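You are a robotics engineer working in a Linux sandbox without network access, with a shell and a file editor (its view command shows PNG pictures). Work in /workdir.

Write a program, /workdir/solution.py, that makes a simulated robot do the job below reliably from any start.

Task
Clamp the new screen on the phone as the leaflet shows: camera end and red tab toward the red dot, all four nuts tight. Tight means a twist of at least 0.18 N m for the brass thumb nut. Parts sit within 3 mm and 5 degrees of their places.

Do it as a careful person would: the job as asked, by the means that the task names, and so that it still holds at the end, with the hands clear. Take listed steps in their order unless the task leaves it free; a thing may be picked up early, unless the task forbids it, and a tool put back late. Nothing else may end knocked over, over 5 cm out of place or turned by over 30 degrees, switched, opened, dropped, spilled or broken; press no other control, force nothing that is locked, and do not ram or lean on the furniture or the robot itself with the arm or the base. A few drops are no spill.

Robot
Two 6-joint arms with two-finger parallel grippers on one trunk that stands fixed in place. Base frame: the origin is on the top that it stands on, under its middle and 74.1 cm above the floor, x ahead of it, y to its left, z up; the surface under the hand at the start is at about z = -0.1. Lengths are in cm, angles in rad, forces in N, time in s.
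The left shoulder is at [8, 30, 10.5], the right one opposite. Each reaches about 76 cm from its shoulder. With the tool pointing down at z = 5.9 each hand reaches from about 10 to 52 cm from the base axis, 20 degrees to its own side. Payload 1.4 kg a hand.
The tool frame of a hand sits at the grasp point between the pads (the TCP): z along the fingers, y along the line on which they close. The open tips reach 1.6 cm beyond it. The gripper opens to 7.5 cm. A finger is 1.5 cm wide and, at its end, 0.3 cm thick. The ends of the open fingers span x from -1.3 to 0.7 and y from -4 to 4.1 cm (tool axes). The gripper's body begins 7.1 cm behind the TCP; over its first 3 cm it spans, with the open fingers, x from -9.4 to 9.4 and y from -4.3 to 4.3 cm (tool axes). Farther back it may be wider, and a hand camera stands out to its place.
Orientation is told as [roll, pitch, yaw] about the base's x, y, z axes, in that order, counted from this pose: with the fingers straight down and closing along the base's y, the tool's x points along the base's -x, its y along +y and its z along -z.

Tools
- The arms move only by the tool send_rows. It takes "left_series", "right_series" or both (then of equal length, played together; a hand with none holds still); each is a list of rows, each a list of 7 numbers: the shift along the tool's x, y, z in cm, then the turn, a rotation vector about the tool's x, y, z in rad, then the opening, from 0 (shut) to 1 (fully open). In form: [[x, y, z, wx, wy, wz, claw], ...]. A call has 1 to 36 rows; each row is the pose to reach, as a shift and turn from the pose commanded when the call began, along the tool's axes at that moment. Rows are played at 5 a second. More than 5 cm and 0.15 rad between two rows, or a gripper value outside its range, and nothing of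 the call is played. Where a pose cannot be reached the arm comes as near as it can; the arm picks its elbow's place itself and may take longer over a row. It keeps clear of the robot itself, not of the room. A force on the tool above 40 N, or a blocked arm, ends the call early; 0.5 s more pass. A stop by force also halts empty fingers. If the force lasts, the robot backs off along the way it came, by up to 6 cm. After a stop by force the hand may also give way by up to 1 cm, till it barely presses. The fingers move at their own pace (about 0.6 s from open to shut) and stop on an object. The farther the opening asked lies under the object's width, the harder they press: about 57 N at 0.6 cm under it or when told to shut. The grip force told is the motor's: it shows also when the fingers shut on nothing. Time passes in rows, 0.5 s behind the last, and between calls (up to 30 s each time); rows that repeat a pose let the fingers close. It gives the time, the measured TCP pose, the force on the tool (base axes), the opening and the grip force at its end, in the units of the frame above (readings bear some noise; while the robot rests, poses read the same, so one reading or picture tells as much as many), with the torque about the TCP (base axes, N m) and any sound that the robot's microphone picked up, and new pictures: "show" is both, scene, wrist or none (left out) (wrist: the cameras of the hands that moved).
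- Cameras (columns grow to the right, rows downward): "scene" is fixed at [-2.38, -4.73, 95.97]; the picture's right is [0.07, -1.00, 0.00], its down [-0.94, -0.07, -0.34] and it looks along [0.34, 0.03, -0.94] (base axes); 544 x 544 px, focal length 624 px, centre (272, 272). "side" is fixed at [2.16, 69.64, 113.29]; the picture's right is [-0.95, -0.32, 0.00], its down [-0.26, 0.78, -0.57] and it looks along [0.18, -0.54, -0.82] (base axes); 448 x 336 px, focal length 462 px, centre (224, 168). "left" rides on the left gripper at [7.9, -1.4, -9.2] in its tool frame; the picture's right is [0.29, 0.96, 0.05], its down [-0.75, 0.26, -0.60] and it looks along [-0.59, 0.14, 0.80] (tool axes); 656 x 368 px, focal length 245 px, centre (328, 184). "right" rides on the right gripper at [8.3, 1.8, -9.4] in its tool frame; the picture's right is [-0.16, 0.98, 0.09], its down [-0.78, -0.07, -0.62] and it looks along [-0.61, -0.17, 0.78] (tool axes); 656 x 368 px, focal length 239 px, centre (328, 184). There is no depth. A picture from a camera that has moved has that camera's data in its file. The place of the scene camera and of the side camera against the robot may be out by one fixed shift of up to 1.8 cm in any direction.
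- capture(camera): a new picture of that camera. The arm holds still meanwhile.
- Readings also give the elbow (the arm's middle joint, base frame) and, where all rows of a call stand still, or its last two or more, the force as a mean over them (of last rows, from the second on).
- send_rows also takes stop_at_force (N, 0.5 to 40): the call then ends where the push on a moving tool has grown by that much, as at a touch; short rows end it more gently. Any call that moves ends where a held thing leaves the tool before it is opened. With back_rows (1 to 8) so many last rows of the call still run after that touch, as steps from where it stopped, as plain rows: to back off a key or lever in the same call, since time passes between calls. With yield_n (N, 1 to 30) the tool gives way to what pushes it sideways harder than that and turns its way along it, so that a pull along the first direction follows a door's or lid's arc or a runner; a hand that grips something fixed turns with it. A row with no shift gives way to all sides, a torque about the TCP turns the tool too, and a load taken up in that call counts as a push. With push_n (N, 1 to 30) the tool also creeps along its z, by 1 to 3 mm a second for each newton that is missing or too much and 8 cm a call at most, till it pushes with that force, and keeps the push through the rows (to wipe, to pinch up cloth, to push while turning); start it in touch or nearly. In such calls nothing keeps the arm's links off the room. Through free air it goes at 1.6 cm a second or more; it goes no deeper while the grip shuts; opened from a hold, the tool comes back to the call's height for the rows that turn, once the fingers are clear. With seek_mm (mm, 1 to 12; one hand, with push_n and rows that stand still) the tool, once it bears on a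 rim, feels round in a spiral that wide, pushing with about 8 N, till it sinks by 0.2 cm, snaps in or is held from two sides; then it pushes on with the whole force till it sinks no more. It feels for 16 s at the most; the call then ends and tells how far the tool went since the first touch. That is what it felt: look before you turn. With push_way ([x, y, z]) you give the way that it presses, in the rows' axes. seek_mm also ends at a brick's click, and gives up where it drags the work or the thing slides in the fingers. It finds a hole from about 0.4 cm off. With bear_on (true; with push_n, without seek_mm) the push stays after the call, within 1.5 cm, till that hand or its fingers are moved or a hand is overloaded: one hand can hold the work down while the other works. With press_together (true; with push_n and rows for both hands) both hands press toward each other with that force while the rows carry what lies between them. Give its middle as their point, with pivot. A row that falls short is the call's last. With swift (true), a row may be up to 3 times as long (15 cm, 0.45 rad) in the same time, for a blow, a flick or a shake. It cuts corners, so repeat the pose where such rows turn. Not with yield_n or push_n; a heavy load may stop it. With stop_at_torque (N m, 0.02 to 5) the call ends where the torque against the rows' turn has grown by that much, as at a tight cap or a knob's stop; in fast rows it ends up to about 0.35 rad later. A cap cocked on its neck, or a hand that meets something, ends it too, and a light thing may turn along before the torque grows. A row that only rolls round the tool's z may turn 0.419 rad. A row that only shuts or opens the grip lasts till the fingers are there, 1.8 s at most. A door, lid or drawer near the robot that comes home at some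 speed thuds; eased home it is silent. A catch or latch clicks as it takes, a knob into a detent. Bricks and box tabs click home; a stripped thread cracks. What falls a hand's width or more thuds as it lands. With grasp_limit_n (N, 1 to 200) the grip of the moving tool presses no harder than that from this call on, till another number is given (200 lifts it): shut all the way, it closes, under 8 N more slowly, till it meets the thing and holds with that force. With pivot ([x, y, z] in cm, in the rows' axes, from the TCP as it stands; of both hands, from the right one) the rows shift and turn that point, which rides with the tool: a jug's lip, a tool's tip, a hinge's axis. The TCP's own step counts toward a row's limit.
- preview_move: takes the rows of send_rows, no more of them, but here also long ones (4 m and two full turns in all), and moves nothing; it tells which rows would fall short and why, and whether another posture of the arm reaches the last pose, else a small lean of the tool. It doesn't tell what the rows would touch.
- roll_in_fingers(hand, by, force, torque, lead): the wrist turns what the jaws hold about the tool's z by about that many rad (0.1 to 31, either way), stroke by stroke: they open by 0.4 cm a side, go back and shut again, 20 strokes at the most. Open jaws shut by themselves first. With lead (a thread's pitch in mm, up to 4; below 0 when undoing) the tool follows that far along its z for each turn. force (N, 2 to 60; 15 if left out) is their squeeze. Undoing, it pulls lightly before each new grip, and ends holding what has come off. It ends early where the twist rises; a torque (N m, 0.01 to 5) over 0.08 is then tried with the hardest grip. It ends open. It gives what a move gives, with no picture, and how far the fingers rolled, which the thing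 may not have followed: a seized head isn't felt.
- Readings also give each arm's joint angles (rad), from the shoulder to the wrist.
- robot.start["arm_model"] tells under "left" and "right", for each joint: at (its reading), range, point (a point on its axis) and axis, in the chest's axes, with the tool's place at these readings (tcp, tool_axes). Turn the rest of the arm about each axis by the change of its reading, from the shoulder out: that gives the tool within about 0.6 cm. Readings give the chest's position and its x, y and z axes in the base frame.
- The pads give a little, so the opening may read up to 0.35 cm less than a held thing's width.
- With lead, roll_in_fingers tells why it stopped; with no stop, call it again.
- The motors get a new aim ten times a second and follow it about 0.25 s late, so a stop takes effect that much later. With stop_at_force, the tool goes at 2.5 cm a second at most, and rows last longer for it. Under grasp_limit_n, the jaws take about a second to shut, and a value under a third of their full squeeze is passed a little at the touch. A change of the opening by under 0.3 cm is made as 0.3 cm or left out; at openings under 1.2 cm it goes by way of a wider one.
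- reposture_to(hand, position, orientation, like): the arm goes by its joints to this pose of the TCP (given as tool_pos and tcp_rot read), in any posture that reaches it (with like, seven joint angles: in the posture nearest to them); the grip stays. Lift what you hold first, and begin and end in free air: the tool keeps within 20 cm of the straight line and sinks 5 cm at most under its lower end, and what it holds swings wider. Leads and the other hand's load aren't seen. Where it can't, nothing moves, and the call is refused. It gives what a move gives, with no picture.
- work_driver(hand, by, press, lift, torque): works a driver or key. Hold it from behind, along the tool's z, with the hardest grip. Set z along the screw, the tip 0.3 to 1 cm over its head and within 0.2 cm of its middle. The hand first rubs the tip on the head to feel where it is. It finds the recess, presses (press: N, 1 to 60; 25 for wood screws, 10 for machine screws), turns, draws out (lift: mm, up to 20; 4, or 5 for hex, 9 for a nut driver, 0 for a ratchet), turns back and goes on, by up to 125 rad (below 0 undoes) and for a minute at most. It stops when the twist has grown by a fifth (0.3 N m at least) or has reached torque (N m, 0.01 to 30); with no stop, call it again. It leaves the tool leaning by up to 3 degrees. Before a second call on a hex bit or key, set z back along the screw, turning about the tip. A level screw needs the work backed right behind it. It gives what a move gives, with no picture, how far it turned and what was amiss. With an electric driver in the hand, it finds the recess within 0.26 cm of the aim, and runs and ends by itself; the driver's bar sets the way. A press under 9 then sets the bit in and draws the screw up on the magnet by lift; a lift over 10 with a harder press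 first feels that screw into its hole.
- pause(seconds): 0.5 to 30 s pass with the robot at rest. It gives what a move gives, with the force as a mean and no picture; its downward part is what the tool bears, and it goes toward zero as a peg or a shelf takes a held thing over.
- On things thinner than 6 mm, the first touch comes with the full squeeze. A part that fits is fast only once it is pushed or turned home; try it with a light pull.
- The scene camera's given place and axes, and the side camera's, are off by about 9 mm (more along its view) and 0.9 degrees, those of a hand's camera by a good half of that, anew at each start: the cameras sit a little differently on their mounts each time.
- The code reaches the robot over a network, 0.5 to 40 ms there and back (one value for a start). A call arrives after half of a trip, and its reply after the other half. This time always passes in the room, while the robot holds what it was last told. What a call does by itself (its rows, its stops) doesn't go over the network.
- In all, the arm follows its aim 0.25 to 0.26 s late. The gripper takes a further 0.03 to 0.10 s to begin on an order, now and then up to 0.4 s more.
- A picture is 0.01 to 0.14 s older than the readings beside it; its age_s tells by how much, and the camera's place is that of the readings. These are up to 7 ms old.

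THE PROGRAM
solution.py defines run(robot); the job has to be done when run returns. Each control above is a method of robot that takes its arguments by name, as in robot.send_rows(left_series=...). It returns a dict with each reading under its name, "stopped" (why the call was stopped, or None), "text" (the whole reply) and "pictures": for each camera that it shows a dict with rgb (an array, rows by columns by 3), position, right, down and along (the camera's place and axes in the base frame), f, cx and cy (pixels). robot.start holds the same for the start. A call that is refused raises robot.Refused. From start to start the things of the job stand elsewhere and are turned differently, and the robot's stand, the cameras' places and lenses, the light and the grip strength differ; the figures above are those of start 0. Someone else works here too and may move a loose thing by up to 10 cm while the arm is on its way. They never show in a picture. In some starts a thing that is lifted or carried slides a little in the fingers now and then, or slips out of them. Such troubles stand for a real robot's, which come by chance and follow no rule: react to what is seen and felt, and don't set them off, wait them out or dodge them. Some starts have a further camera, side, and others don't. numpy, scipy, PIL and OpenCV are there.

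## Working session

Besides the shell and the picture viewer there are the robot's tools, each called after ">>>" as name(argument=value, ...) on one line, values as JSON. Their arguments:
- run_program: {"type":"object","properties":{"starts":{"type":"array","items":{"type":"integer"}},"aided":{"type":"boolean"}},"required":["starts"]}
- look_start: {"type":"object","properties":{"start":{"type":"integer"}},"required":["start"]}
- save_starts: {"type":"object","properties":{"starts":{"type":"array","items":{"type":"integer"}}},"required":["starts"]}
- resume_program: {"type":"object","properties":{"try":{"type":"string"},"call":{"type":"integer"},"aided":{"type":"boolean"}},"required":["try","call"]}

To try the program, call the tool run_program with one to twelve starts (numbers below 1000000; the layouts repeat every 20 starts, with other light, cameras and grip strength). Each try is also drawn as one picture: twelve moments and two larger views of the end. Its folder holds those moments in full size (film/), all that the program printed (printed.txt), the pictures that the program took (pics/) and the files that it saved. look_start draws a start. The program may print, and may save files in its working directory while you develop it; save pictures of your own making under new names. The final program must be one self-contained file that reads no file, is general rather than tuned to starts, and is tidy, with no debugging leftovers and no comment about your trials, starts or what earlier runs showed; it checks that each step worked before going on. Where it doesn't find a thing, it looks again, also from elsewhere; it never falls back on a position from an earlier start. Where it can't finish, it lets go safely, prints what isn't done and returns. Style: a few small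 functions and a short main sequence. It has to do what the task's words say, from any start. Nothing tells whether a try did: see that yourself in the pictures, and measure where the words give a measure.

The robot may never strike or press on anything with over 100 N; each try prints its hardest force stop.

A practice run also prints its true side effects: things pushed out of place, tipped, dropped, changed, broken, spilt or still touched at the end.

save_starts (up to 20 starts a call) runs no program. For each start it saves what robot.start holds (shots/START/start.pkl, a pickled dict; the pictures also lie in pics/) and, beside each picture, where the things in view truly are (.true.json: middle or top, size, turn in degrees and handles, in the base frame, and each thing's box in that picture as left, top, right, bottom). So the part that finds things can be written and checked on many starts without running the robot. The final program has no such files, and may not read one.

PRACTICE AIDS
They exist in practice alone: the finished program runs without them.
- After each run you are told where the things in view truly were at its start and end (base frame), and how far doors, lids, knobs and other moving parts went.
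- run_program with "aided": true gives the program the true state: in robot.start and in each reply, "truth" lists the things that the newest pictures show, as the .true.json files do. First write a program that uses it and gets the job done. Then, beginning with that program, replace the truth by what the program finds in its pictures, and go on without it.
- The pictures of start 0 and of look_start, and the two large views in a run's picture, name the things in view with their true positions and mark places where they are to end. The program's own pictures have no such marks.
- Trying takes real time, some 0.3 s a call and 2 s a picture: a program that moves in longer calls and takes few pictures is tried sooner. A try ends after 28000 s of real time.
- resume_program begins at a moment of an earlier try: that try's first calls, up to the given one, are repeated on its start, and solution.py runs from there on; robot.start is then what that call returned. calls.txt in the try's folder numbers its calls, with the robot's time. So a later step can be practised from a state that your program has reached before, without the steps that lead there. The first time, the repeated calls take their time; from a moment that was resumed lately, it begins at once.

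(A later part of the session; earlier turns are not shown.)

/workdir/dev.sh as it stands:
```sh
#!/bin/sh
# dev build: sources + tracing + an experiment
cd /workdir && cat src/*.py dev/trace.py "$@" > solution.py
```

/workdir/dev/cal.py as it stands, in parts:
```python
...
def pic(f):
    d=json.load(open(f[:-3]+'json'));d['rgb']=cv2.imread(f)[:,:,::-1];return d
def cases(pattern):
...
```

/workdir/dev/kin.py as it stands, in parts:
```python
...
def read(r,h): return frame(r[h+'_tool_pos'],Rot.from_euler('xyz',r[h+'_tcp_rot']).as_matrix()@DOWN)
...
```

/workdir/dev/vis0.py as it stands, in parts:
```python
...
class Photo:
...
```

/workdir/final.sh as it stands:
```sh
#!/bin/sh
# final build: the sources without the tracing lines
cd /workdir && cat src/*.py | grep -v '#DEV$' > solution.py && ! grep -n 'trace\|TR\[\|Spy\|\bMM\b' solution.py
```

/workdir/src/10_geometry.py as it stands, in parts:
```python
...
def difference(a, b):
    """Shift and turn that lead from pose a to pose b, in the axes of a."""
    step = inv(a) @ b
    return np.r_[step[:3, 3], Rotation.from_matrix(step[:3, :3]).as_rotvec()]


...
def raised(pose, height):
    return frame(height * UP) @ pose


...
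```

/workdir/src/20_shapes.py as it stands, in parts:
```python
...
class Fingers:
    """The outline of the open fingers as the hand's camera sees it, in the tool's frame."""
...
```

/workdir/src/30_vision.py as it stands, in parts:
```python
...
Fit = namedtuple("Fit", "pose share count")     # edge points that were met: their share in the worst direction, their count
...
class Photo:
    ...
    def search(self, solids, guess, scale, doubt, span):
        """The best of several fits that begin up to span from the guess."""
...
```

```bash
cd /workdir && cat src/55_travel* src/60_plan*
```

```text
# ---------------------------------------------------------------- getting about

def travel(room, arm, goal):
    """Go up, across and down to the goal, round anything tall, with the other arm out of the way."""
    if goal is not arm.berth:
        park(room, room.other[arm])
    height, width, ends = room.survey.bench + 11, 7.5 * arm.claw or arm.width, (arm.pose(), goal)
    first, last = (raised(pose, max(0, height - pose[2, 3])) for pose in ends)
    wanted = min(1.8, room.clearance(arm, [arm.solve(pose)[0] for pose in (first, last)], width, ends)) - 0.3
    detours = [[]] + [[arm.swung(bearing, reach, height, twist)] for twist in (0, 1.3, -1.3) for reach in (28, 21, 36)
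                      for bearing in np.linspace(arm.bearing(first), arm.bearing(last), 3)]

    def lack(detour):
        path = arm.path([*detour, last], 5, arm.solve(first)[0])
        inside = min(arm.reach(first), arm.reach(last), 19) - 1 - min(arm.reach(arm.pose(joints)) for joints in path)
        return max(inside / 4, wanted - room.clearance(arm, path, width, ends))

    missing, detour = cheapest(((lack(detour), detour) for detour in detours), 0)
    if detour or missing > 0: trace("  detour", missing, wanted, [p[:3, 3] for p in detour])  #DEV
    if missing > 1.5 and goal is not arm.berth:
        raise Trouble(f"the {arm.side} arm has no clear way")
    arm.move(first, *detour, last, goal)


def park(room, *arms):
    for arm in arms:
        if not arm.parked:
            travel(room, arm, arm.berth)
            arm.parked = True


def views(room):
    """Pictures of the bench from ever more places, each with the middle and span of what it shows."""
    yield room.scene(),
    park(room, *room.arms)
    yield room.scene(),
    for (bearing, reach, twist), arm in product(((0.5, 24, 0), (0, 22, 1.3), (0, 22, -1.3), (0, 36, 0), (1, 24, 0),
                                                (0.6, 34, 0), (1, 22, 1.3), (-0.4, 24, 0)), room.arms[::-1]):
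        inward = -np.sign(arm.points[0, 1])
        tool = arm.swung(inward * bearing, reach, room.survey.bench + 12, inward * twist)
        if room.strain(arm, tool, arm.width) < 8:
            travel(room, arm, tool)
            yield arm.look(), tool[:2, 3], 24
            yield room.scene(),


def find(room, kind):
    """How a thing of this kind lies, and where; it is looked for from other places until it shows."""
    for count, (photo, *area) in enumerate(views(room)):
        room.note(photo, PARTS[PARTS.index(kind):] if kind in PARTS and not area else [kind], *area)
        if count and not any(room.sightings[state] for state in states(kind)):
            room.note(photo, states(kind)[1:], *area)
        for state in states(kind)[::-1]:
            if room.sightings[state]:
                pose = room.sightings[state][0][1]
                return state, next(other for other in (room.measured.get(state, pose), pose) if apart(pose, other) < 3)
    room.mistaken = []
    raise Trouble(f"no {kind.name} is to be seen")


def see_base(room, arm, photo):
    """The pose of the base in a picture of the hand's camera, which also improves the survey."""
    survey, solids = room.survey, room.assembly([PLATE])
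    fit = photo.fit(solids, survey.base, survey.scale, [0.5] * 3 + [0.02, 0.02, 0.03], reaches=(10, 8, 5, 3, 2, 2))
    if fit.share < 0.6:
        start = photo.slide(solids, scaled(inv(photo.pose) @ survey.base, 1 / survey.scale), 4)
        wide = photo.fit(solids, survey.base, survey.scale, [2] * 3 + [0.1] * 3, start, (20, 14, 10, 8, 5, 3, 2, 2))
        fit = max(fit, wide, key=lambda fit: fit.count)
    trace("  base", fit.share, fit.count)  #DEV
    if fit.share < 0.45:
        raise Trouble("the base is not where it was")
    if not room.open_seats(PLATE):      # the plate has play on the studs, so it must not have the last word
        first = fit  #DEV
        fit = photo.fit(room.assembly(), fit.pose, survey.scale, [0.1, 0.1, 0.02, 0.002, 0.002, 0.01], reaches=(3, 2, 2))
        trace("  base2", fit.share, fit.count, difference(first.pose, fit.pose) * MM)  #DEV
    view = inv(photo.pose) @ fit.pose
    survey.update(arm, view)
    room.sightings[BASE] = [(1, survey.base)]
    return arm.pose() @ arm.mount @ view


def get_bearings(room):
    """Find leaflet and base, and learn from several views of the base where the hands and cameras truly are."""
    room.scene_error = np.eye(4)
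    park(room, *room.arms)
    find(room, LEAFLET)
    guess, photo = find(room, BASE)[1], room.scene()
    ray = (photo.fit(BASE.solids, guess, 1, [2, 2, 10, 0.001, 0.001, 0.1]).pose - photo.pose)[:3, 3]
    scale = (guess - photo.pose)[2, 3] / ray[2]
    survey = room.survey = Survey(room.arms, guess, scale)
    TR["survey"] = survey; trace("scale", scale, guess[:3, 3])  #DEV
    for arm in room.arms[::-1]:
        arm.calibrate()
        for twist in (0, 1.2, -1.2):
            tools = [tool_at(survey.base[:3, 3] + (8 if twist else 10) * UP, arm.bearing(survey.base) + twist * share)
                     @ frame([back, aside, 0]) for share in (1, 0.5) for back in (3.5, 0) for aside in (0, 3, -3)]
            studs = [room.seat_pose(seat) for seat in STUD.seats]
            travel(room, arm, cheapest(((-room.clearance(arm, [arm.solve(tool)[0]], 7.5, studs), tool) for tool in tools), -3)[1])
            see_base(room, arm, arm.look())
            fit = photo.fit(BASE.solids, guess, survey.scale, [2, 2, 4, 0.001, 0.001, 0.1])
            error = frame((survey.base - fit.pose)[:3, 3])
            room.sightings[LEAFLET] = [(1, error @ inv(room.scene_error) @ room.sightings[LEAFLET][0][1])]
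            room.scene_error = error
    trace("survey", survey.state[:12] * 1e3, survey.state[12:16], survey.scale, error[:3, 3], true("base"))  #DEV
    room.untouched, photo.pose = photo, room.scene_error @ photo.pose
    return True


# ---------------------------------------------------------------- choosing an arm and a grip

Hold = namedtuple("Hold", "arm lean shift grip")        # grip: the pose of the tool on the part, shifted off its middle
Move = namedtuple("Move", "hold start end seat")        # without a seat, the part is laid down to be taken anew


def holds(room, kind):
    flips = (0, np.pi) if kind.ways == 1 or kind.righted else (0,)
    leans = (0, 0.2, -0.2, 0.4, -0.4) + ((0.55, -0.55, 0.68, -0.65) if kind.small else ())
    shifts = (0, 3, -3) if kind in (PHONE, SCREEN, PAD) else (0,)
    height = kind.tips * room.survey.scale + 0.6
    return [Hold(arm, lean, shift, backed(tool_at([shift, 0, height + 0.45 * abs(lean)], flip, lean), 1))
            for shift, lean, arm, flip in product(shifts, leans, room.arms, flips)]


def opening(room, kind):
    return min(7.5, kind.width * room.survey.scale + 1.7)


def stroke(room, arm, seat):
    """The yaws, from high to low, through which a hand can turn round a stud."""
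    pose = raised(room.seat_pose(seat), 2.2)
    yaws = arm.bearing(pose) + np.arange(2.2, -2.3, -0.13)
    runs = groupby(yaws, lambda yaw: room.strain(arm, tool_at(pose[:3, 3], yaw), opening(room, NUT)) < 1.5)
    return max((list(run) for free, run in runs if free), key=len, default=[])


def rated_turns(room, kind, hold, pose, twist=0.0):
    """What it costs to hold a part in each of the like turns of a pose, the cheapest first."""
    def cost(tool):
        return (room.strain(hold.arm, tool, opening(room, kind)) + 6 * abs(hold.lean) + abs(hold.shift)
                + 0.5 * (abs(hold.arm.twist(tool)) - twist) ** 2 + 0.03 * abs(hold.arm.reach(tool) - 28))

    return sorted(((cost(turned @ hold.grip), turned) for turned in turns(pose, kind.ways or 16)), key=lambda offer: offer[0])


def best_turn(*arguments):
    return rated_turns(*arguments)[0]


def best_take(room, kind, hold, start):
    """The best turn in which to take a part; near the robot's body, the robot is asked whether it would go there."""
    offers, arm = rated_turns(room, kind, hold, start), hold.arm
    inward = min((np.r_[point[:2] - start[:2, 3], 0] for point in (arm.points[0], 0 * UP)), key=norm)
    best = (np.inf, None) if norm(inward) < 19 and offers[0][0] < 60 else offers[0]
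    for cost, turned in offers:
        for height in (-0.7, 1):
            if cost < min(best[0], 60):
                tool = frame(0.6 * inward / norm(inward) + height * UP) @ turned @ hold.grip
                cost += 12 * arm.shortfall(tool, opening(room, kind))
        best = cheapest([best, (cost, turned)])
    return best


def best_seat(room, kind, hold):
    """What it costs to put a part in with this hold, its pose there, and the seat."""
    offers = []
    for seat in room.open_seats(kind):
        pose = room.seat_pose(seat)
        if hold.shift or hold.lean and not kind.ways:
            offers.append((99, pose, seat))
        elif kind is NUT:
            yaws = stroke(room, hold.arm, seat)[2:] or [0]
            offers.append((5000 / len(yaws) ** 2.5, frame(pose[:3, 3], yaws[0] * UP), seat))
        else:
            offers.append((*best_turn(room, kind, hold, pose, 0 if kind.ways else 1.4), seat))
    return cheapest(offers)


def bare_spots(room, kind, start):
    """Poses on the bench where the scene camera sees room for a part and the fingers."""
    park(room, *room.arms)
    photo = room.scene()
    room.note(photo, PARTS[PARTS.index(states(kind)[0]) + 1:])
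    shade = np.log(photo.rgb + 20)
    busy = (cv2.morphologyEx(shade, cv2.MORPH_GRADIENT, np.ones((3, 3))).max(2) > 0.2) | (photo.covered > 0)
    half = kind.bulk[0].ring.max(0) * room.survey.scale + 1.5
    patch = np.array([[x, y, 0] for x in np.linspace(-half[0], half[0], 25) for y in np.linspace(-half[1], half[1], 15)])
    for x, y in product(range(10, 48, 3), range(-39, 42, 3)):
        if room.gaps(np.array([[x, y, -9]]))[0] > half[1]:
            for spot in turns(frame([x, y, room.survey.bench], heading(start) * UP), 12 if kind.ways else 1):
                points = apply(spot, patch)
                if busy[photo.index(photo.pixels(apply(inv(photo.pose), points)))].mean() < 0.02 and room.gaps(points).min() > 0:
                    yield spot


def plan_seating(room, kind, start):
    """The best move toward a seat: straight there, or to a spot where an arm gets a better grip."""
    options = [(hold, best_take(room, kind, hold, start), best_seat(room, kind, hold)) for hold in holds(room, kind)]
    direct = cheapest((take[0] + put[0], Move(hold, take[1], *put[1:])) for hold, take, put in options)
    takers, putters = (sorted(options, key=lambda option: option[k][0])[:4 if kind.ways else 2] for k in (1, 2))
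    bound = takers[0][1][0] + putters[0][2][0] + 7

    def relay(spot):
        firsts = [(hold, take, best_turn(room, kind, hold, spot)) for hold, take, _ in takers]
        cost, move = cheapest((take[0] + lay[0], Move(hold, take[1], lay[1], None)) for hold, take, lay in firsts)
        if cost < 99:
            cost += min(best_turn(room, kind, hold, spot)[0] + put[0] for hold, _, put in putters)
        return cost + 4, move

    trace("  direct", direct[0], bound)  #DEV
    if direct[0] > bound:
        spots = sorted(bare_spots(room, kind, start), key=lambda spot: apart(spot, start) + apart(spot, room.survey.base))
        direct = cheapest([direct, cheapest(map(relay, spots), bound)])
    return direct


def plan_righting(room, kind, start):
    """The best move that tips a fallen part most of a quarter turn, or else lays it where that can be done."""
    heights = np.outer([kind.righted.height, -kind.height], UP) * room.survey.scale / 2
    tip = frame(heights[0], [0, -1.33, 0]) @ frame(heights[1])
    takers = sorted(((*best_take(room, kind, hold, start), hold) for hold in holds(room, kind)), key=lambda taker: taker[0])
    ways = [(*taker, tip) for taker in takers if taker[0] < 30 and abs(taker[2].lean) > 0.6] + [(*takers[0], np.eye(4))]

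    def offers(spot):
        for cost, turned, hold, turn in ways:
            more, end = best_turn(room, states(kind)[0], hold._replace(grip=turn @ hold.grip), spot, 1.4 * (turn is not tip))
            yield cost + more + 25 * (turn is not tip), Move(hold, turned, end @ turn, None)

    spots = sorted(bare_spots(room, states(kind)[0], start),
                   key=lambda spot: apart(spot, start) - 5 * min(10, room.gaps(spot[None, :3, 3])[0]))
    return cheapest((cheapest(offers(spot)) for spot in spots[:25]), ways[0][0] + 8)


def plan(room, kind, start):
    cost, move = (plan_righting if kind.righted else plan_seating)(room, kind, start)
    trace("PLAN", kind.name, cost, move.hold.arm.side, move.hold.lean, *[(p[:2, 3].round(1).tolist(), round(float(move.hold.arm.reach(p))), round(float(move.hold.arm.twist(p @ move.hold.grip)), 1)) for p in (move.start, move.end)], move.seat)  #DEV
    if cost > 60:
        raise Trouble(f"neither arm can get at the {kind.name}")
    return move
```

```bash
cd /workdir && cat src/70_handling* src/80_nuts* src/90_run*; cat dev/trace.py dev/skip.py dev/drops.py dev/cal.py
```

```text
# ---------------------------------------------------------------- taking parts and putting them in

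Load = namedtuple("Load", "kind pose origin")           # a held part, its pose in the tool's frame, and where it lay
SHIFTS = [np.array([x, y, 0]) for x, y in ((0, 0), (1, 0), (-1, 0), (0, 1), (0, -1), (1, 1), (-1, -1), (1, -1), (-1, 1))]


def fit_loose(photo, kind, guess, scale, span):
    doubt = [1, 1, 0.4, 0.02, 0.02, 0.35 if kind.ways else 0.001] if kind.small else [1, 1, 1, 0.02, 0.02, 0.1]
    fit = photo.search(kind.solids, guess, scale, doubt, span)
    if not kind.small and fit.share < 0.75:     # it may lean on something
        leaning = [photo.fit(kind.solids, pose, scale, [2, 2, 2, 0.3, 0.3, 0.2], reaches=(30, 20, 14, 10, 8, 5, 3, 2, 2))
                   for pose in (fit.pose, guess, raised(guess, 2))]
        fit = max(fit, *leaning, key=lambda fit: fit.share)
    return fit


def see_part(room, arm, kind, guess, span):
    """The pose of a loose part, up to span from the guess."""
    photo, scale, fits = arm.look(), room.survey.scale, {}
    for state in states(kind):
        start = guess if state is kind or not state.ways else sweep(photo, state, guess[:3, 3], 3, scale)[0][1]
        fits[state] = fit_loose(photo, state, start, scale, span)
    state = max(fits, key=lambda state: fits[state].share * fits[state].count ** 2)
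    fit = fits[state]
    room.sightings[kind].pop(0)
    room.measured = {}
    trace("  see", kind.name, fit.share, fit.count, [round(float(f.share), 2) for f in fits.values()], difference(guess, fit.pose) * MM, near(kind, guess))  #DEV
    if fit.share < state.match:
        raise Trouble(f"the {kind.name} is not where it was")
    room.measured[state] = levelled(fit.pose) if kind.small else fit.pose
    room.sightings[state].insert(0, (1, room.measured[state]))
    if state is not kind:
        raise Trouble(f"the {kind.name} lies on another face")
    return room.measured[kind]


def see_load(room, arm, photo):
    """Measure how the part sits in the fingers, and mask it in the picture."""
    kind, scale = arm.load.kind, room.survey.scale
    doubt = [0.1, 0.1, 0.002, 0.005, 0.005, 0.001] if kind.small else [0.4, 0.3, 0.3, 0.04, 0.04, 0.1]
    fit = photo.fit(kind.solids, arm.pose() @ arm.load.pose, scale, doubt, reaches=(5, 3, 2, 2))
    if not kind.small and fit.share < 0.6:
        fit = fit_loose(photo, kind, arm.pose() @ arm.load.pose, scale, 1.5)
    trace("  held", fit.share, fit.count, difference(arm.pose() @ arm.load.pose, fit.pose) * MM, arm.width / scale, near(kind, fit.pose))  #DEV
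    if abs(arm.width - kind.width * scale) > 0.4 or not kind.small and fit.share < 0.4:
        raise Trouble(f"the {kind.name} is not held well")
    arm.load = arm.load._replace(pose=inv(arm.pose()) @ fit.pose)
    photo.cover(fit.pose, [solid.vertices() * scale for solid in kind.bulk])


def touch_bench(room, hold, kind, pose):
    """A small part's distance does not show well, so feel for the bench beside it. Tell the part's pose."""
    arm, scale = hold.arm, room.survey.scale
    ray = pose[:3, 3] + kind.height * scale * UP - (arm.pose() @ arm.mount)[:3, 3]
    arm.creep(raised(pose @ hold.grip, 1 - kind.tips * scale))
    arm.lower(raised(pose @ hold.grip, -1.2 - kind.tips * scale))
    trace("  bench", arm.tip_height() - pose[2, 3], arm.tip_height() - room.survey.bench)  #DEV
    if abs(arm.tip_height() - pose[2, 3]) < 0.9:      # or else a finger stands on something other than the part does
        pose = frame(ray * (arm.tip_height() - pose[2, 3]) / ray[2]) @ pose
    doubt = [0.3, 0.3, 0.001] if hold.lean < 0.3 else [0.03, 0.3, 0.3]
    return levelled(arm.look().fit(kind.solids, pose, scale, doubt + [0.001] * 3, reaches=(5, 3, 2, 2)).pose)


def pick(room, kind, move):
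    arm, grip, width = move.hold.arm, move.hold.grip, opening(room, kind)
    top, arm.claw = (kind.height - kind.tips) * room.survey.scale / np.cos(move.hold.lean), width / 7.5
    travel(room, arm, backed(move.start @ grip, top + 3))
    pose = see_part(room, arm, kind, move.start, 2.5)
    if room.strain(arm, pose @ grip, width) > room.strain(arm, move.start @ grip, width) + 8:
        raise Trouble(f"the {kind.name} needs another grip")
    arm.creep(backed(pose @ grip, top + 1 + max(move.hold.lean, 0)))
    pose = see_part(room, arm, kind, pose, 0.6)
    if kind.small:
        pose = touch_bench(room, move.hold, kind, pose)
        arm.creep(raised(pose @ grip, 0.15))
    arm.settle(pose @ grip)
    trace("  down", difference(arm.pose(), pose @ grip) * MM)  #DEV
    arm.grip(0, kind.force, 6)
    held = inv(arm.pose()) @ pose
    held[1, 3] = 0
    arm.load = Load(kind, held, room.sightings[kind].pop(0)[1])
    arm.move(raised(arm.pose(), 1), backed(raised(arm.pose(), 1), 2.2), pace=1)
    see_load(room, arm, arm.look())
    room.measured = {}


def let_go(arm):
    """Open the fingers a little and draw them up. Tell where the part was."""
    tool, load, arm.load = arm.pose(), arm.load, None
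    arm.grip(arm.width + (1.6 if load.kind is NUT else 1), rows=3)
    arm.move(raised(arm.pose(), 4), pace=1)
    return tool @ load.pose


def lay_down(room, arm, pose):
    kind, tool = arm.load.kind, pose @ inv(arm.load.pose)
    travel(room, arm, raised(tool, 1.8))
    gap = arm.lower(raised(tool, -1))
    trace("  laid", gap - 1)  #DEV
    pose = let_go(arm)
    if kind.righted and tilt(pose) > 1:
        middle = apply(pose, kind.height / 2 * UP)
        kind, pose = kind.righted, frame([*middle[:2], room.survey.bench], heading(pose) * UP)
    room.sightings[kind].insert(0, (1, levelled(pose)))


def put_aside(room, arm):
    """Lay the load back where it lay, or on a bare spot if that was on top of another thing."""
    kind, held, spot = arm.load
    if room.gaps(np.array([[*spot[:2, 3], -9]]))[0] < 0:
        spots = sorted(bare_spots(room, kind, spot), key=lambda other: apart(other, spot)) + [spot]
        spot = cheapest((best_turn(room, kind, Hold(arm, 0, 0, inv(held)), other) for other in spots), 2)[1]
    lay_down(room, arm, spot)


def aim_at_seat(room, arm, seat):
    """The pose of the tool that brings its load to the entry above a seat, which is a pose in the base's frame."""
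    photo, kind = arm.look(), arm.load.kind
    see_load(room, arm, photo)
    place = (room.survey.base if kind is PLATE else see_base(room, arm, photo)) @ seat      # the plate hides the base
    if not kind.ways:
        place = place @ frame(turn=heading(inv(place) @ arm.pose() @ arm.load.pose) * UP)
    trace("  off", difference(place, arm.pose() @ arm.load.pose) * MM)  #DEV
    return place @ frame(kind.entry * room.survey.scale * UP) @ inv(arm.load.pose)


def shake_down(arm):
    """Loose a sleeve that has caught where its stud's thread ends, and sway it until the fingers close on nothing."""
    tool, width = arm.pose(), arm.width
    for turn in (0, 0.4, -0.4, 0.2, -0.2, 0):
        arm.grip(width + 0.8, rows=3)
        arm.grip(0.9, rows=4)
        trace("  SHAKE", arm.width, width)  #DEV
        if arm.width < width - 0.15:
            break
        arm.grip(width + 0.8, rows=3)
        for aside in (0.7, -0.7, 0):
            arm.creep(tool @ frame(turn=turn * UP) @ frame([0, aside, 0]))


def sink(room, arm, entry):
    """Lower the load from the entry. Tell whether it went in."""
    depth = arm.load.kind.entry * room.survey.scale - arm.load.kind.release
    target = raised(entry, -depth)
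    target[:2, 3] = arm.pose()[:2, 3]
    gap = arm.lower(target)
    trace("  sink", gap, depth)  #DEV
    if arm.load.kind is SLEEVE and 0.25 < gap < depth - 0.8:
        shake_down(arm)
    return gap < max(0.6, depth - 0.8)


def put_in(room, arm, move):
    kind, seat = arm.load.kind, inv(room.survey.base) @ move.end
    seat[:3, 3] = np.multiply(move.seat, room.survey.scale)
    if kind.ways:
        seat = frame(seat[:3, 3], np.round(heading(seat) / np.pi) * np.pi * UP)
    hover = raised(room.survey.base @ seat, kind.entry * room.survey.scale + 1.6) @ inv(arm.load.pose)
    travel(room, arm, hover)
    unsure, room.unsure = room.unsure, move if kind.small else None
    for shift in SHIFTS[:{PLATE: 9, NUT: 1}.get(kind, 4)]:
        arm.poise(aim_at_seat(room, arm, seat), 0.7)
        entry = aim_at_seat(room, arm, seat) @ frame(0.17 * shift)
        arm.trim(entry, arm.load.pose[:3, 3], not kind.ways)
        arm.dip((arm.pose() - entry)[2, 3] + 0.35)
        trace("  DIP", difference(entry @ arm.load.pose, arm.pose() @ arm.load.pose) * MM)  #DEV
        if start_thread(room, arm, move.seat) if kind is NUT else sink(room, arm, entry):
            return let_go(arm)
        arm.move(raised(arm.pose(), 1), hover, pace=1)
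    room.unsure = unsure
    raise Trouble(f"the {kind.name} does not go in")


def is_seated(room, arm, kind, seat, released):
    """Look whether a part lies in its seat; if it still lies where it was released, it counts as loose again."""
    photo, scale = arm.look(), room.survey.scale
    place = see_base(room, arm, photo) @ frame(np.multiply(seat, scale))
    doubt = [0.3, 0.3, 0.2, 0.05, 0.05, 0.05] if kind.ways else [0.05, 0.05, 0.3, 0.01, 0.01, 0.001]
    fit = max(photo.fit(kind.seated, place, scale, doubt), photo.fit(kind.solids, released, scale, doubt),
              key=lambda fit: fit.share if kind is SLEEVE else fit.count)
    trace("SEATED", kind.name, fit.share, fit.count, difference(place, fit.pose)[:3] * 10, tilt(fit.pose), near(kind, place))  #DEV
    off = max((fit.pose - place)[2, 3] - 0.05, apart(place, fit.pose), 6 * tilt(fit.pose))
    shows, fits = fit.share > (0.52 if kind is SLEEVE else 0.35), off < (1.2 if kind.small else 0.3)
    if shows and not fits:
        room.sightings[kind].insert(0, (1, levelled(fit.pose)))
    room.placed = [other for other in room.placed if other != (kind, seat)] + [(kind, seat)] * bool(shows and fits)
    room.unsure = None if shows and fits else room.unsure
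    return shows and fits


def has_arrived(room, kind, move):
    """After trouble at a stud, look from another side whether the part has got there all the same."""
    arm, place = move.hold.arm, room.seat_pose(move.seat)
    arm.claw = opening(room, NUT) / 7.5
    travel(room, arm, tool_at([*place[:2, 3], room.survey.base[2, 3] + 9], arm.bearing(place) + next(room.twists)))
    return is_seated(room, arm, kind, move.seat, raised(place, (2.7 if kind is SLEEVE else kind.release) * room.survey.scale))


def bring(room, kind):
    """Take a part one move toward its seat. Tell whether it has arrived."""
    if room.unsure and has_arrived(room, kind, room.unsure):
        return True
    kind, pose = find(room, kind)
    room.mistaken.append(pose)
    move = plan(room, kind, pose)
    arm = move.hold.arm
    if kind is PLATE and move.seat:     # it will go on unseen, so survey the base from that very pose first
        for height in (6, 3):
            travel(room, arm, raised(move.end @ move.hold.grip, height))
            see_base(room, arm, arm.look())
    room.awkward.append(move.start @ move.hold.grip)
    pick(room, kind, move)
    room.awkward[-1], room.mistaken = move.end @ move.hold.grip, []
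    if move.seat:
        released = put_in(room, arm, move)
        room.placed += [] if kind.small else [(kind, move.seat)]
        if not is_seated(room, arm, kind, move.seat, released):
            raise Trouble(f"the {kind.name} does not lie in its seat")
    else:
        lay_down(room, arm, move.end)
    room.awkward.pop()
    return bool(move.seat)


# ---------------------------------------------------------------- the nuts

LEAD = 0.1 / (2 * np.pi)        # cm that a nut sinks for each rad
THREAD = 37                     # rad through which it turns freely, at the least
TIGHT = 0.3                     # N m by which the twist has to rise above that of free turning


def start_thread(room, arm, seat):
    """Turn the nut while pressing it on its stud. Tell whether it then withstands a light pull."""
    yaws, nut = stroke(room, arm, seat)[2:], arm.pose() @ arm.load.pose
    middle = np.r_[nut[:2, 3], arm.pose()[2, 3] - 0.35]
    arm.move(*(tool_at(middle, yaw) for yaw in yaws))
    height, room.turned[seat] = arm.pose()[2, 3], np.ptp(yaws)
    for lift in (0.3, 0.6, 0.6):
        arm.creep(tool_at([*middle[:2], height + lift], yaws[-1]))
    trace("  THREAD", (height - middle[2] - 0.35) * 10, (arm.pose()[2, 3] - height) * 10, arm.width)  #DEV
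    return arm.pose()[2, 3] < height + 0.15


def turn_tight(arm, middle, yaws):
    """Turn in short steps, the first with open fingers to learn the friction. Tell whether the twist rose enough."""
    twists = []
    for yaw in yaws[1:]:
        arm.move(tool_at(middle, yaw))
        twists.append(arm.reply[arm.side + "_torque"][2])
        if twists[-1] > max(np.median(twists[:1] + twists[:-4]), 0.08) + TIGHT:
            trace("  TWISTS", len(twists), twists[-7:], arm.width)  #DEV
            return True
        if arm.claw:
            arm.grip(0, 45, 5)
    trace("  twists", min(twists), np.median(twists), max(twists), arm.width)  #DEV
    return False


def screw_down(room, seat):
    """Turn a nut down, stroke by stroke: briskly while it must be loose, and then by feel until it is tight."""
    if seat in room.open_seats(NUT):
        bring(room, NUT)
        return False
    place, width = room.seat_pose(seat), opening(room, NUT)
    arm = max(room.arms, key=lambda arm: len(stroke(room, arm, seat)[:28]) - 0.1 * abs(arm.reach(place) - 28))
    yaws, arm.claw = stroke(room, arm, seat), width / 7.5
    travel(room, arm, tool_at(place[:3, 3] + 5.5 * UP, yaws[0]))
    if not is_seated(room, arm, NUT, seat, raised(place, NUT.release)):
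        room.unsure = Move(Hold(arm, 0, 0, None), None, None, seat)
        return False
    arm.settle(tool_at(room.seat_pose(seat)[:3, 3] + 4.2 * UP, yaws[0]))
    while room.turned[seat] < THREAD + 35:
        to_go = THREAD - room.turned[seat]
        place = see_base(room, arm, arm.look()) @ frame(np.multiply(seat, room.survey.scale))
        middle = place[:3, 3] + (1.6 + max(0.5, to_go * LEAD + 0.15)) * UP
        trace("  NUT", to_go, difference(arm.pose(), place)[:3] * 10, near(NUT, place))  #DEV
        arm.settle(tool_at(middle, yaws[0]))
        trace("  centred", difference(arm.pose(), place)[:3] * 10)  #DEV
        room.turned[seat] += np.ptp(yaws)
        if to_go > np.ptp(yaws) + 3:
            arm.grip(0, 18, 5)
            arm.move(*(tool_at(middle, yaw) for yaw in yaws[1:]))
        elif turn_tight(arm, middle, yaws):
            arm.grip(width, rows=3)
            arm.move(raised(arm.pose(), 4), pace=1)
            return True
        trace("  turned", difference(arm.pose(), place)[:3] * 10, arm.width, arm.reply[arm.side + "_torque"][2])  #DEV
        arm.grip(width, rows=3)
        arm.move(*(tool_at(middle + 0.3 * UP, yaw) for yaw in yaws[::-1]))
    raise Trouble("a nut does not get tight")


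# ---------------------------------------------------------------- the job

def clear_hands(room):
    """Put down what is held and take both hands out of the way."""
    if any(arm.adrift for arm in room.arms):
        for arm in room.arms:
            arm.rest()
    for arm in room.arms:
        if arm.load and not arm.claw and arm.width > 0.8:
            put_aside(room, arm)
        arm.load = None
        if not arm.claw:
            arm.grip(arm.width + 1.6, rows=3)
    park(room, *room.arms)
    return True


def persist(room, step, *arguments, tries=14):
    """Repeat a step until it tells that it is complete, clearing up after each trouble."""
    trouble = None
    for _ in range(tries):
        try:
            if trouble:
                print(f"Trying again, as {trouble}.")
                clear_hands(room)
            trouble = None
            trace("=====", step.__name__, *[getattr(a, "name", a) for a in arguments])  #DEV
            if step(room, *arguments):
                return
        except (Trouble, ValueError, room.robot.Refused) as error:
            trouble = error
            trace("TROUBLE", error, "" if isinstance(error, Trouble) else __import__("traceback").format_exc())  #DEV
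    raise Trouble(trouble or "no way was found")


def run(robot):
    robot = Spy(robot)  #DEV
    room = Room(robot)
    steps = [("finding the base", get_bearings)]
    steps += [(f"placing the {kind.name}" + ("s" if kind.small else ""), bring, kind) for kind in PARTS for _ in kind.seats]
    steps += [("tightening the nuts", screw_down, seat) for seat in 2 * NUT.seats]
    if TR.get("skip"): steps = steps[:-8]  #DEV
    try:
        while steps:
            persist(room, *steps[0][1:])
            steps.pop(0)
        print("The screen is clamped and all four nuts are tight.")
    except Trouble as trouble:
        print(f"Giving up, as {trouble}. Not done: {', '.join(dict.fromkeys(step[0] for step in steps))}.")
    try:
        persist(room, clear_hands, tries=3)
    except Trouble as trouble:
        print(f"Not done: clearing the hands, as {trouble}.")
import pickle, os, time
np.set_printoptions(precision=2, suppress=True, linewidth=200)
TR = dict(n=0, log=None, robot=None, last=None, calls=0, t=0)
def trace(*a):
    if TR['log'] is None: TR['log'] = open('trace.txt', 'w')
    print(f"[{TR['calls']} {TR['t']:.0f}s]", *[round(float(x), 3) if isinstance(x, (float, np.floating)) else x for x in a], file=TR['log'], flush=True)
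def trace_move(arm):
    r = arm.reply; TR['t'] = r['t']
    if TR['t'] > TR.get('cap', 2600): raise SystemError('dev time cap')
    with open('moves.pkl', 'ab') as f: pickle.dump((TR['calls'], arm.side, arm.aim, arm.joints, r[arm.side + '_ft_force'], r[arm.side + '_torque'], arm.chain(arm.joints)), f)
    trace('  mv', arm.side[0], arm.pose()[:3, 3], 'lag', ((arm.aim - arm.joints) * 1000).round().astype(int), 'F', r[arm.side + '_ft_force'], 'w', arm.width, r[arm.side + '_grasp_force'],
          [(k, v) for k, v in r.items() if not k.startswith(('left_', 'right_', 'chest', 'text', 'truth', 'pictures')) and 'joints allow' not in k and k != 't' and v] or '')
def trace_photo(arm, photo):
    os.makedirs('dbg', exist_ok=True)
    photo.name = f"dbg/{TR['calls']:04d}_{arm.side[0] if arm else 's'}"
    if not arm: pickle.dump(dict(pic=TR["last"], pose=photo.pose, covered=np.packbits(photo.covered)), open(photo.name + ".pkl", "wb"))
    if arm: pickle.dump(dict(pic=TR['last'], pose=photo.pose, mount=arm.mount, width=arm.width, joints=arm.joints, offset=arm.offset, side=arm.side, state=TR['survey'].state if TR.get('survey') else None), open(photo.name + '.pkl', 'wb'))
def trace_fit(photo, at, met):
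    if not hasattr(photo, 'name'): return
    if not hasattr(photo, 'im'):
        im = np.clip(photo.rgb[:, :, ::-1], 0, 255).astype(np.uint8)
        photo.im = cv2.resize(im, None, fx=2, fy=2, interpolation=cv2.INTER_CUBIC)
    for p, g in zip(at, met):
        cv2.circle(photo.im, tuple((np.clip((p + .5) * 2 - .5, -99, 3000) * 4).round().astype(int).tolist()), 3, (255, 0, 255) if g else (0, 255, 255), -1, cv2.LINE_AA, 2)
    cv2.imwrite(photo.name + '.jpg', photo.im, [cv2.IMWRITE_JPEG_QUALITY, 88])
class Spy:
    def __init__(s, robot): s.r = robot; s.start = robot.start; s.Refused = robot.Refused; s.truth = robot.start.get('truth'); TR['robot'] = s
    def __getattr__(s, name):
        def call(**k):
            r = getattr(s.r, name)(**k); TR['calls'] += 1
            if r.get('pictures'):
                p = list(r['pictures'].values())[0]
                TR['last'] = dict(p, rgb=None, png=sorted(os.listdir('pics'), key=lambda f: (int(f.split('_')[0]), f.endswith('png')))[-1])
                s.truth = r.get('truth')
            return r
        return call
def true(name):
    return [(t['centre'], t['yaw'], t['tilt']) for t in (TR['robot'].truth or []) if name in t['name'].split()]
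MM = np.array([10, 10, 10, 1e3, 1e3, 1e3])
def near(kind, pose):
    return sorted(true(states(kind)[0].name), key=lambda t: norm(t[0] - pose[:3, 3]))[:1]
TR.update(skip=True, cap=1400)
TR.update(skip=True, cap=1700)
LEFT = {PHONE: 1, SCREEN: 1, PAD: 1, SLEEVE: 2, PLATE: 1, NUT: 2}
import sys
_send = Arm.send
def send(self, aims, **o):
    if 'rng' not in TR:
        TR['rng'] = np.random.default_rng(int(self.robot.start['pictures']['scene']['rgb'].sum()))
        for k in (PHONE, SCREEN, PAD, PLATE): LEFT[k] = int(TR['rng'].random() < BIG)
    if self.load and LEFT.get(self.load.kind) and sys._getframe(2).f_code.co_name == 'travel' and sys._getframe(3).f_code.co_name == 'put_in':
        LEFT[self.load.kind] -= 1
        aims = aims[:TR['rng'].integers(2, len(aims) - 1)]
        _send(self, aims)
        self.claw = min(1, (self.width + 1.2) / 7.5)
        _send(self, aims[-1:] * 2)
        self.load, self.adrift = None, True
        raise Trouble('DROP left the tool')
    _send(self, aims, **o)
Arm.send = send
BIG = 0
exec(open('/workdir/dev/lib.py').read())
def pic(f):
    d=json.load(open(f[:-3]+'json'));d['rgb']=cv2.imread(f)[:,:,::-1];return d
def cases(pattern):
    for run in sorted(glob.glob('/workdir/runs/'+pattern)):
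        if not os.path.exists(run+'/moves.pkl'): continue
        M=moves(os.path.basename(run))
        for side in ('right','left'):
            f=sorted(glob.glob(f'{run}/pics/*_{side}.png'),key=lambda f:int(os.path.basename(f).split('_')[0]))
            D=sorted(glob.glob(f'{run}/dbg/*_{side[0]}.pkl'))
            if len(f)<5 or not D: continue
            tool=[m for m in M if m[1]==side][0][-1][0]
            d=pickle.load(open(D[0],'rb'))
            yield os.path.basename(run),side,f,inv(tool)@Photo(pic(f[1])).pose,d
if __name__=='__main__':
  for run,side,f,nominal,d in cases(sys.argv[1]):
    row=[]
    for g in f[:5]:
        ph=Photo(pic(g));fit=ph.search([Fingers(d['width'])],ph.pose@inv(nominal),1,[0.5]*3+[0.007]*3,1.2)
        m=inv(fit.pose)@ph.pose
        row.append(f"{fit.share:.2f}/{fit.count} {norm(difference(inv(d['mount']),inv(m))[:3])*10:4.1f}")
    print(run,side[0],(difference(inv(nominal),inv(d['mount']))*[10,10,10,1e3,1e3,1e3]).round(0),' | '.join(row))
```

```bash
cd /workdir && cat dev/lib.py && cat > dev/cal2.py <<'EOF'
__name__='x'
exec(open('/workdir/dev/cal.py').read())
import time
for run,side,f,nominal,d in cases(sys.argv[1]):
    t=time.process_time()
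    photos=[Photo(pic(f[1])),Photo(pic(f[0]))]
    best=Fit(inv(nominal),0,0);row=[]
    for photo, depth in product(photos, (0, 1.2, -1.2)):
        photo.pose = np.eye(4)
        fit = photo.search([Fingers(d['width'])], raised(inv(nominal), depth), 1, [0.5] * 3 + [0.007] * 3, 2)
        fit = photo.fit([Fingers(d['width'])], fit.pose, 1, [0.5] * 3 + [0.003] * 3)
        row.append(fit)
        best = max(best, fit, key=lambda fit: fit.share)
    print(run,side[0],(difference(inv(nominal),best.pose)*[10,10,10,1e3,1e3,1e3]).round(0),'old',round(norm(difference(inv(d['mount']),best.pose)[:3])*10,1),' | '.join(f"{r.share:.2f} {norm(difference(r.pose,best.pose)[:3])*10:4.1f}" for r in row), round(time.process_time()-t,1))
EOF
python3 dev/cal2.py '031_start*'
```

```text
import pickle,sys,glob,json,os,re
for f in sorted(glob.glob('/workdir/src/*.py')): exec(compile(open(f).read(),f,'exec'))
sys.path.append('/workdir');from mont import mont
np.set_printoptions(precision=3,suppress=True,linewidth=190)
def trace(*a): pass
def trace_fit(photo,at,met): photo.marks=getattr(photo,'marks',[])+[(at,met)]
def load(path):
    d=pickle.load(open(path if path.endswith('pkl') else path+'.pkl','rb'));run=os.path.dirname(os.path.dirname(path))
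    d['pic']['rgb']=cv2.imread(f"{run}/pics/{d['pic']['png']}")[:,:,::-1]
    ph=Photo(d['pic']);ph.pose=d['pose'];ph.d=d;ph.tool=d['pose']@inv(d['mount']);ph.cover(ph.tool,Fingers(d['width']).hulls());return ph
def draw(ph,z=2,last=None):
    im=cv2.resize(np.clip(ph.rgb[:,:,::-1],0,255).astype(np.uint8),None,fx=z,fy=z,interpolation=cv2.INTER_CUBIC)
    for at,met in getattr(ph,'marks',[])[last:]:
        for p,g in zip(at,met): cv2.circle(im,tuple((np.clip((p+.5)*z-.5,-99,4000)*4).round().astype(int).tolist()),4,(255,0,255) if g else (0,255,255),-1,cv2.LINE_AA,2)
    return im
def rect(ph,P,hx,hy,res,sc=1):
    x,y=np.meshgrid(np.arange(-hx,hx,res),-np.arange(-hy,hy,res))
    uv=ph.pixels(apply(inv(ph.pose)@P,np.stack([x,y,0*x],-1)*sc)).astype(np.float32)
    return np.clip(cv2.remap(ph.rgb,uv,None,cv2.INTER_CUBIC)[:,:,::-1],0,255).astype(np.uint8)
def moves(run):
    out=[];f=open(f'/workdir/runs/{run}/moves.pkl','rb')
    while 1:
        try: out.append(pickle.load(f))
        except EOFError: return out
def truth(i):
    out={}
    for c in ('scene','side','left','right'):
        T=json.load(open(f'/workdir/shots/{i}/pics/000_{c}.true.json'));T=T if isinstance(T,list) else T.get('things',T)
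        for t in T:
            L=out.setdefault(t['name'].split()[-1] if 'leaflet' not in t['name'] or 'press' in t['name'] else 'other',[])
            if not any(t['centre']==u['centre'] for u in L): t['cam']=c;t['pose']=frame(t['centre'][:2]+[t['foot_top_z'][0]],np.radians(t['yaw'])*UP);L.append(t)
    return out
def start(i): return pickle.load(open(f'/workdir/shots/{i}/start.pkl','rb'))
def loads(path):
    d=pickle.load(open(path+'.pkl','rb'));run=os.path.dirname(os.path.dirname(path))
    d['pic']['rgb']=cv2.imread(f"{run}/pics/{d['pic']['png']}")[:,:,::-1]
    ph=Photo(d['pic']);ph.pose=d['pose'];ph.d=d;ph.covered=np.unpackbits(d['covered'])[:544*544].reshape(544,544).copy();return ph
def outlined(ph,z=1):
    im=draw(ph,z);c=cv2.findContours(cv2.resize(ph.covered,None,fx=z,fy=z,interpolation=0),cv2.RETR_LIST,cv2.CHAIN_APPROX_SIMPLE)[0];cv2.drawContours(im,c,-1,(0,0,255),1);return im
031_start61 r [-9. -7.  8. -4. -6.  3.] old 0.2 0.63  0.1 | 0.60  0.1 | 0.33 16.9 | 0.91  0.0 | 0.94  0.0 | 0.94  0.0 0.4
031_start61 l [ 12.  -4. -13.  -1.  -3.  -1.] old 0.1 0.94  0.0 | 0.25 30.5 | 0.94  0.0 | 0.91  0.1 | 0.22 30.3 | 0.91  0.1 0.3
031_start64 r [  0.  -4.  -2. -10.  -4.   7.] old 0.0 0.88  0.1 | 0.88  0.1 | 0.88  0.1 | 0.96  0.0 | 0.96  0.0 | 0.96  0.0 0.2
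031_start64 l [ 1.  1. -4. -4.  1.  4.] old 0.1 0.96  0.0 | 0.96  0.0 | 0.96  0.0 | 0.75  0.0 | 0.75  0.0 | 0.75  0.0 0.4
031_start66 r [-2.  6. -6. -4.  5.  1.] old 0.2 0.91  0.1 | 0.91  0.1 | 0.91  0.1 | 0.96  0.0 | 0.96  0.0 | 0.96  0.0 0.2
031_start66 l [ 3. -1. -6. -5. -1.  5.] old 0.0 0.96  0.0 | 0.96  0.0 | 0.96  0.0 | 0.84  0.0 | 0.84  0.0 | 0.84  0.0 0.2
031_start70 r [-4. -4. -0.  8. -2. -8.] old 0.1 0.86  0.0 | 0.86  0.1 | 0.86  0.0 | 0.75  0.1 | 0.75  0.1 | 0.75  0.0 0.4
031_start70 l [ 12.  -3. -19.  -6.  -2.   4.] old 25.4 0.93  0.0 | 0.16 32.9 | 0.93  0.0 | 0.91  0.1 | 0.21 26.4 | 0.91  0.1 0.3
031_start72 r [ 4. -5. -5. -4. -9.  0.] old 0.1 0.94  0.0 | 0.94  0.0 | 0.94  0.0 | 0.96  0.0 | 0.96  0.0 | 0.96  0.0 0.2
031_start72 l [-7.  1.  7. -7.  2.  5.] old 0.1 0.93  0.0 | 0.93  0.0 | 0.93  0.0 | 0.89  0.0 | 0.89  0.0 | 0.89  0.0 0.2
031_start73 r [ 1. -2. -2.  0. -4. -2.] old 0.0 0.88  0.0 | 0.88  0.0 | 0.88  0.0 | 0.94  0.0 | 0.94  0.0 | 0.94  0.0 0.2
031_start73 l [ 2.  0. -4. -9. -1.  6.] old 0.2 0.73  0.1 | 0.73  0.1 | 0.73  0.1 | 0.96  0.0 | 0.96  0.0 | 0.96  0.0 0.4
031_start76 r [ 1. -2. -6.  1. -7. -1.] old 0.1 0.96  0.0 | 0.96  0.0 | 0.96  0.0 | 0.96  0.1 | 0.96  0.1 | 0.96  0.1 0.2
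031_start76 l [-0.  6. -5.  2. -1. -4.] old 0.0 0.94  0.0 | 0.94  0.0 | 0.94  0.0 | 0.81  0.1 | 0.81  0.1 | 0.81  0.1 0.3
031_start77 r [  1.  -0.  -4.   4. -12.  -1.] old 0.0 0.96  0.0 | 0.96  0.0 | 0.96  0.0 | 0.86  0.0 | 0.86  0.0 | 0.86  0.0 0.2
031_start77 l [-4. -4.  2.  9. -2. -1.] old 0.1 0.94  0.1 | 0.94  0.1 | 0.94  0.1 | 0.96  0.0 | 0.96  0.0 | 0.96  0.0 0.2
031_start80 r [ 7. -3. -4. -7. -2.  4.] old 0.1 0.88  0.1 | 0.88  0.0 | 0.88  0.1 | 0.94  0.0 | 0.94  0.0 | 0.94  0.0 0.2
031_start80 l [ 2.  2. -8.  0. -4.  0.] old 0.1 0.76  0.0 | 0.76  0.0 | 0.79  0.0 | 0.73  0.1 | 0.73  0.1 | 0.73  0.1 0.6
031_start82 r [-1. -8.  3.  1. -6.  1.] old 0.0 0.96  0.0 | 0.96  0.0 | 0.96  0.0 | 0.96  0.1 | 0.96  0.1 | 0.96  0.1 0.2
031_start82 l [ 3. -5.  1. -6. -6.  4.] old 0.0 0.96  0.0 | 0.96  0.0 | 0.96  0.0 | 0.93  0.1 | 0.93  0.1 | 0.93  0.1 0.2
031_start83 r [  5.   2.  -7.  -6. -10.   5.] old 0.1 0.96  0.0 | 0.96  0.0 | 0.96  0.0 | 0.94  0.0 | 0.94  0.1 | 0.94  0.1 0.2
031_start83 l [ 0. -2. -0. -3.  2. -0.] old 0.0 0.96  0.0 | 0.96  0.0 | 0.96  0.0 | 0.89  0.0 | 0.89  0.1 | 0.89  0.0 0.2
031_start88 r [-9. -2.  4.  4. -3. -4.] old 0.0 0.96  0.0 | 0.96  0.0 | 0.96  0.0 | 0.91  0.0 | 0.91  0.0 | 0.91  0.0 0.2
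031_start88 l [ 9. -1. -3.  4.  4. -2.] old 0.0 0.96  0.0 | 0.96  0.0 | 0.96  0.0 | 0.96  0.0 | 0.96  0.0 | 0.96  0.0 0.2
```

```bash
cd /workdir && cat > dev/names.py <<'EOF'
import ast,sys,builtins,symtable,re
src=open(sys.argv[1]).read()
top=symtable.symtable(src,'s','exec')
defined={s.get_name() for s in top.get_symbols() if s.is_assigned() or s.is_imported() or s.is_namespace()}
used=set()
def walk(t):
    for s in t.get_symbols():
        if s.is_referenced() and (s.is_global() or t is top): used.add(s.get_name())
        if t.get_type()=='function' and s.is_local() and not s.is_referenced() and s.get_name() not in('_','self','.0') and not any(s.get_name() in c.get_identifiers() for c in t.get_children()): print('unused local',t.get_name(),s.get_name())
    for c in t.get_children(): walk(c)
walk(top)
print('undefined',used-defined-set(dir(builtins)))
print('unused',defined-used)
tree=ast.parse(src)
attrs={n.attr for n in ast.walk(tree) if isinstance(n,ast.Attribute) and isinstance(n.ctx,ast.Load)}
stored={n.attr for n in ast.walk(tree) if isinstance(n,ast.Attribute) and isinstance(n.ctx,ast.Store)}
meth={f.name for c in tree.body if isinstance(c,ast.ClassDef) for f in c.body if isinstance(f,ast.FunctionDef)}
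print('unused attrs',(stored|meth)-attrs-{'__init__'})
print('longest line',max(map(len,src.splitlines())), 'lines',len(src.splitlines()))
EOF
./final.sh; python3 dev/names.py solution.py; ./dev.sh dev/skip.py; python3 dev/names.py solution.py
```

```text
unused local turns pose
unused local edges corner
unused local box x
unused local box y
unused local box half_x
unused local box half_y
unused local box arc
unused local edges eye
unused local slide ray
unused local sweep score
unused local rows claw
unused local rows origin
unused local nudge lead
unused local assembly shown
unused local gaps local
unused local clearance width
unused local resting kind
unused local get_bearings twist
unused local holds height
unused local lay_down gap
undefined set()
unused {'run'}
unused attrs set()
longest line 138 lines 1409
unused local turns pose
unused local edges corner
unused local box x
unused local box y
unused local box half_x
unused local box half_y
unused local box arc
unused local edges eye
unused local slide ray
unused local sweep score
unused local rows claw
unused local rows origin
unused local nudge lead
unused local assembly shown
unused local gaps local
unused local clearance width
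unused local resting kind
unused local get_bearings twist
unused local holds height
unused local true name
undefined set()
unused {'run', 'time'}
unused attrs {'__getattr__'}
longest line 248 lines 1487
```

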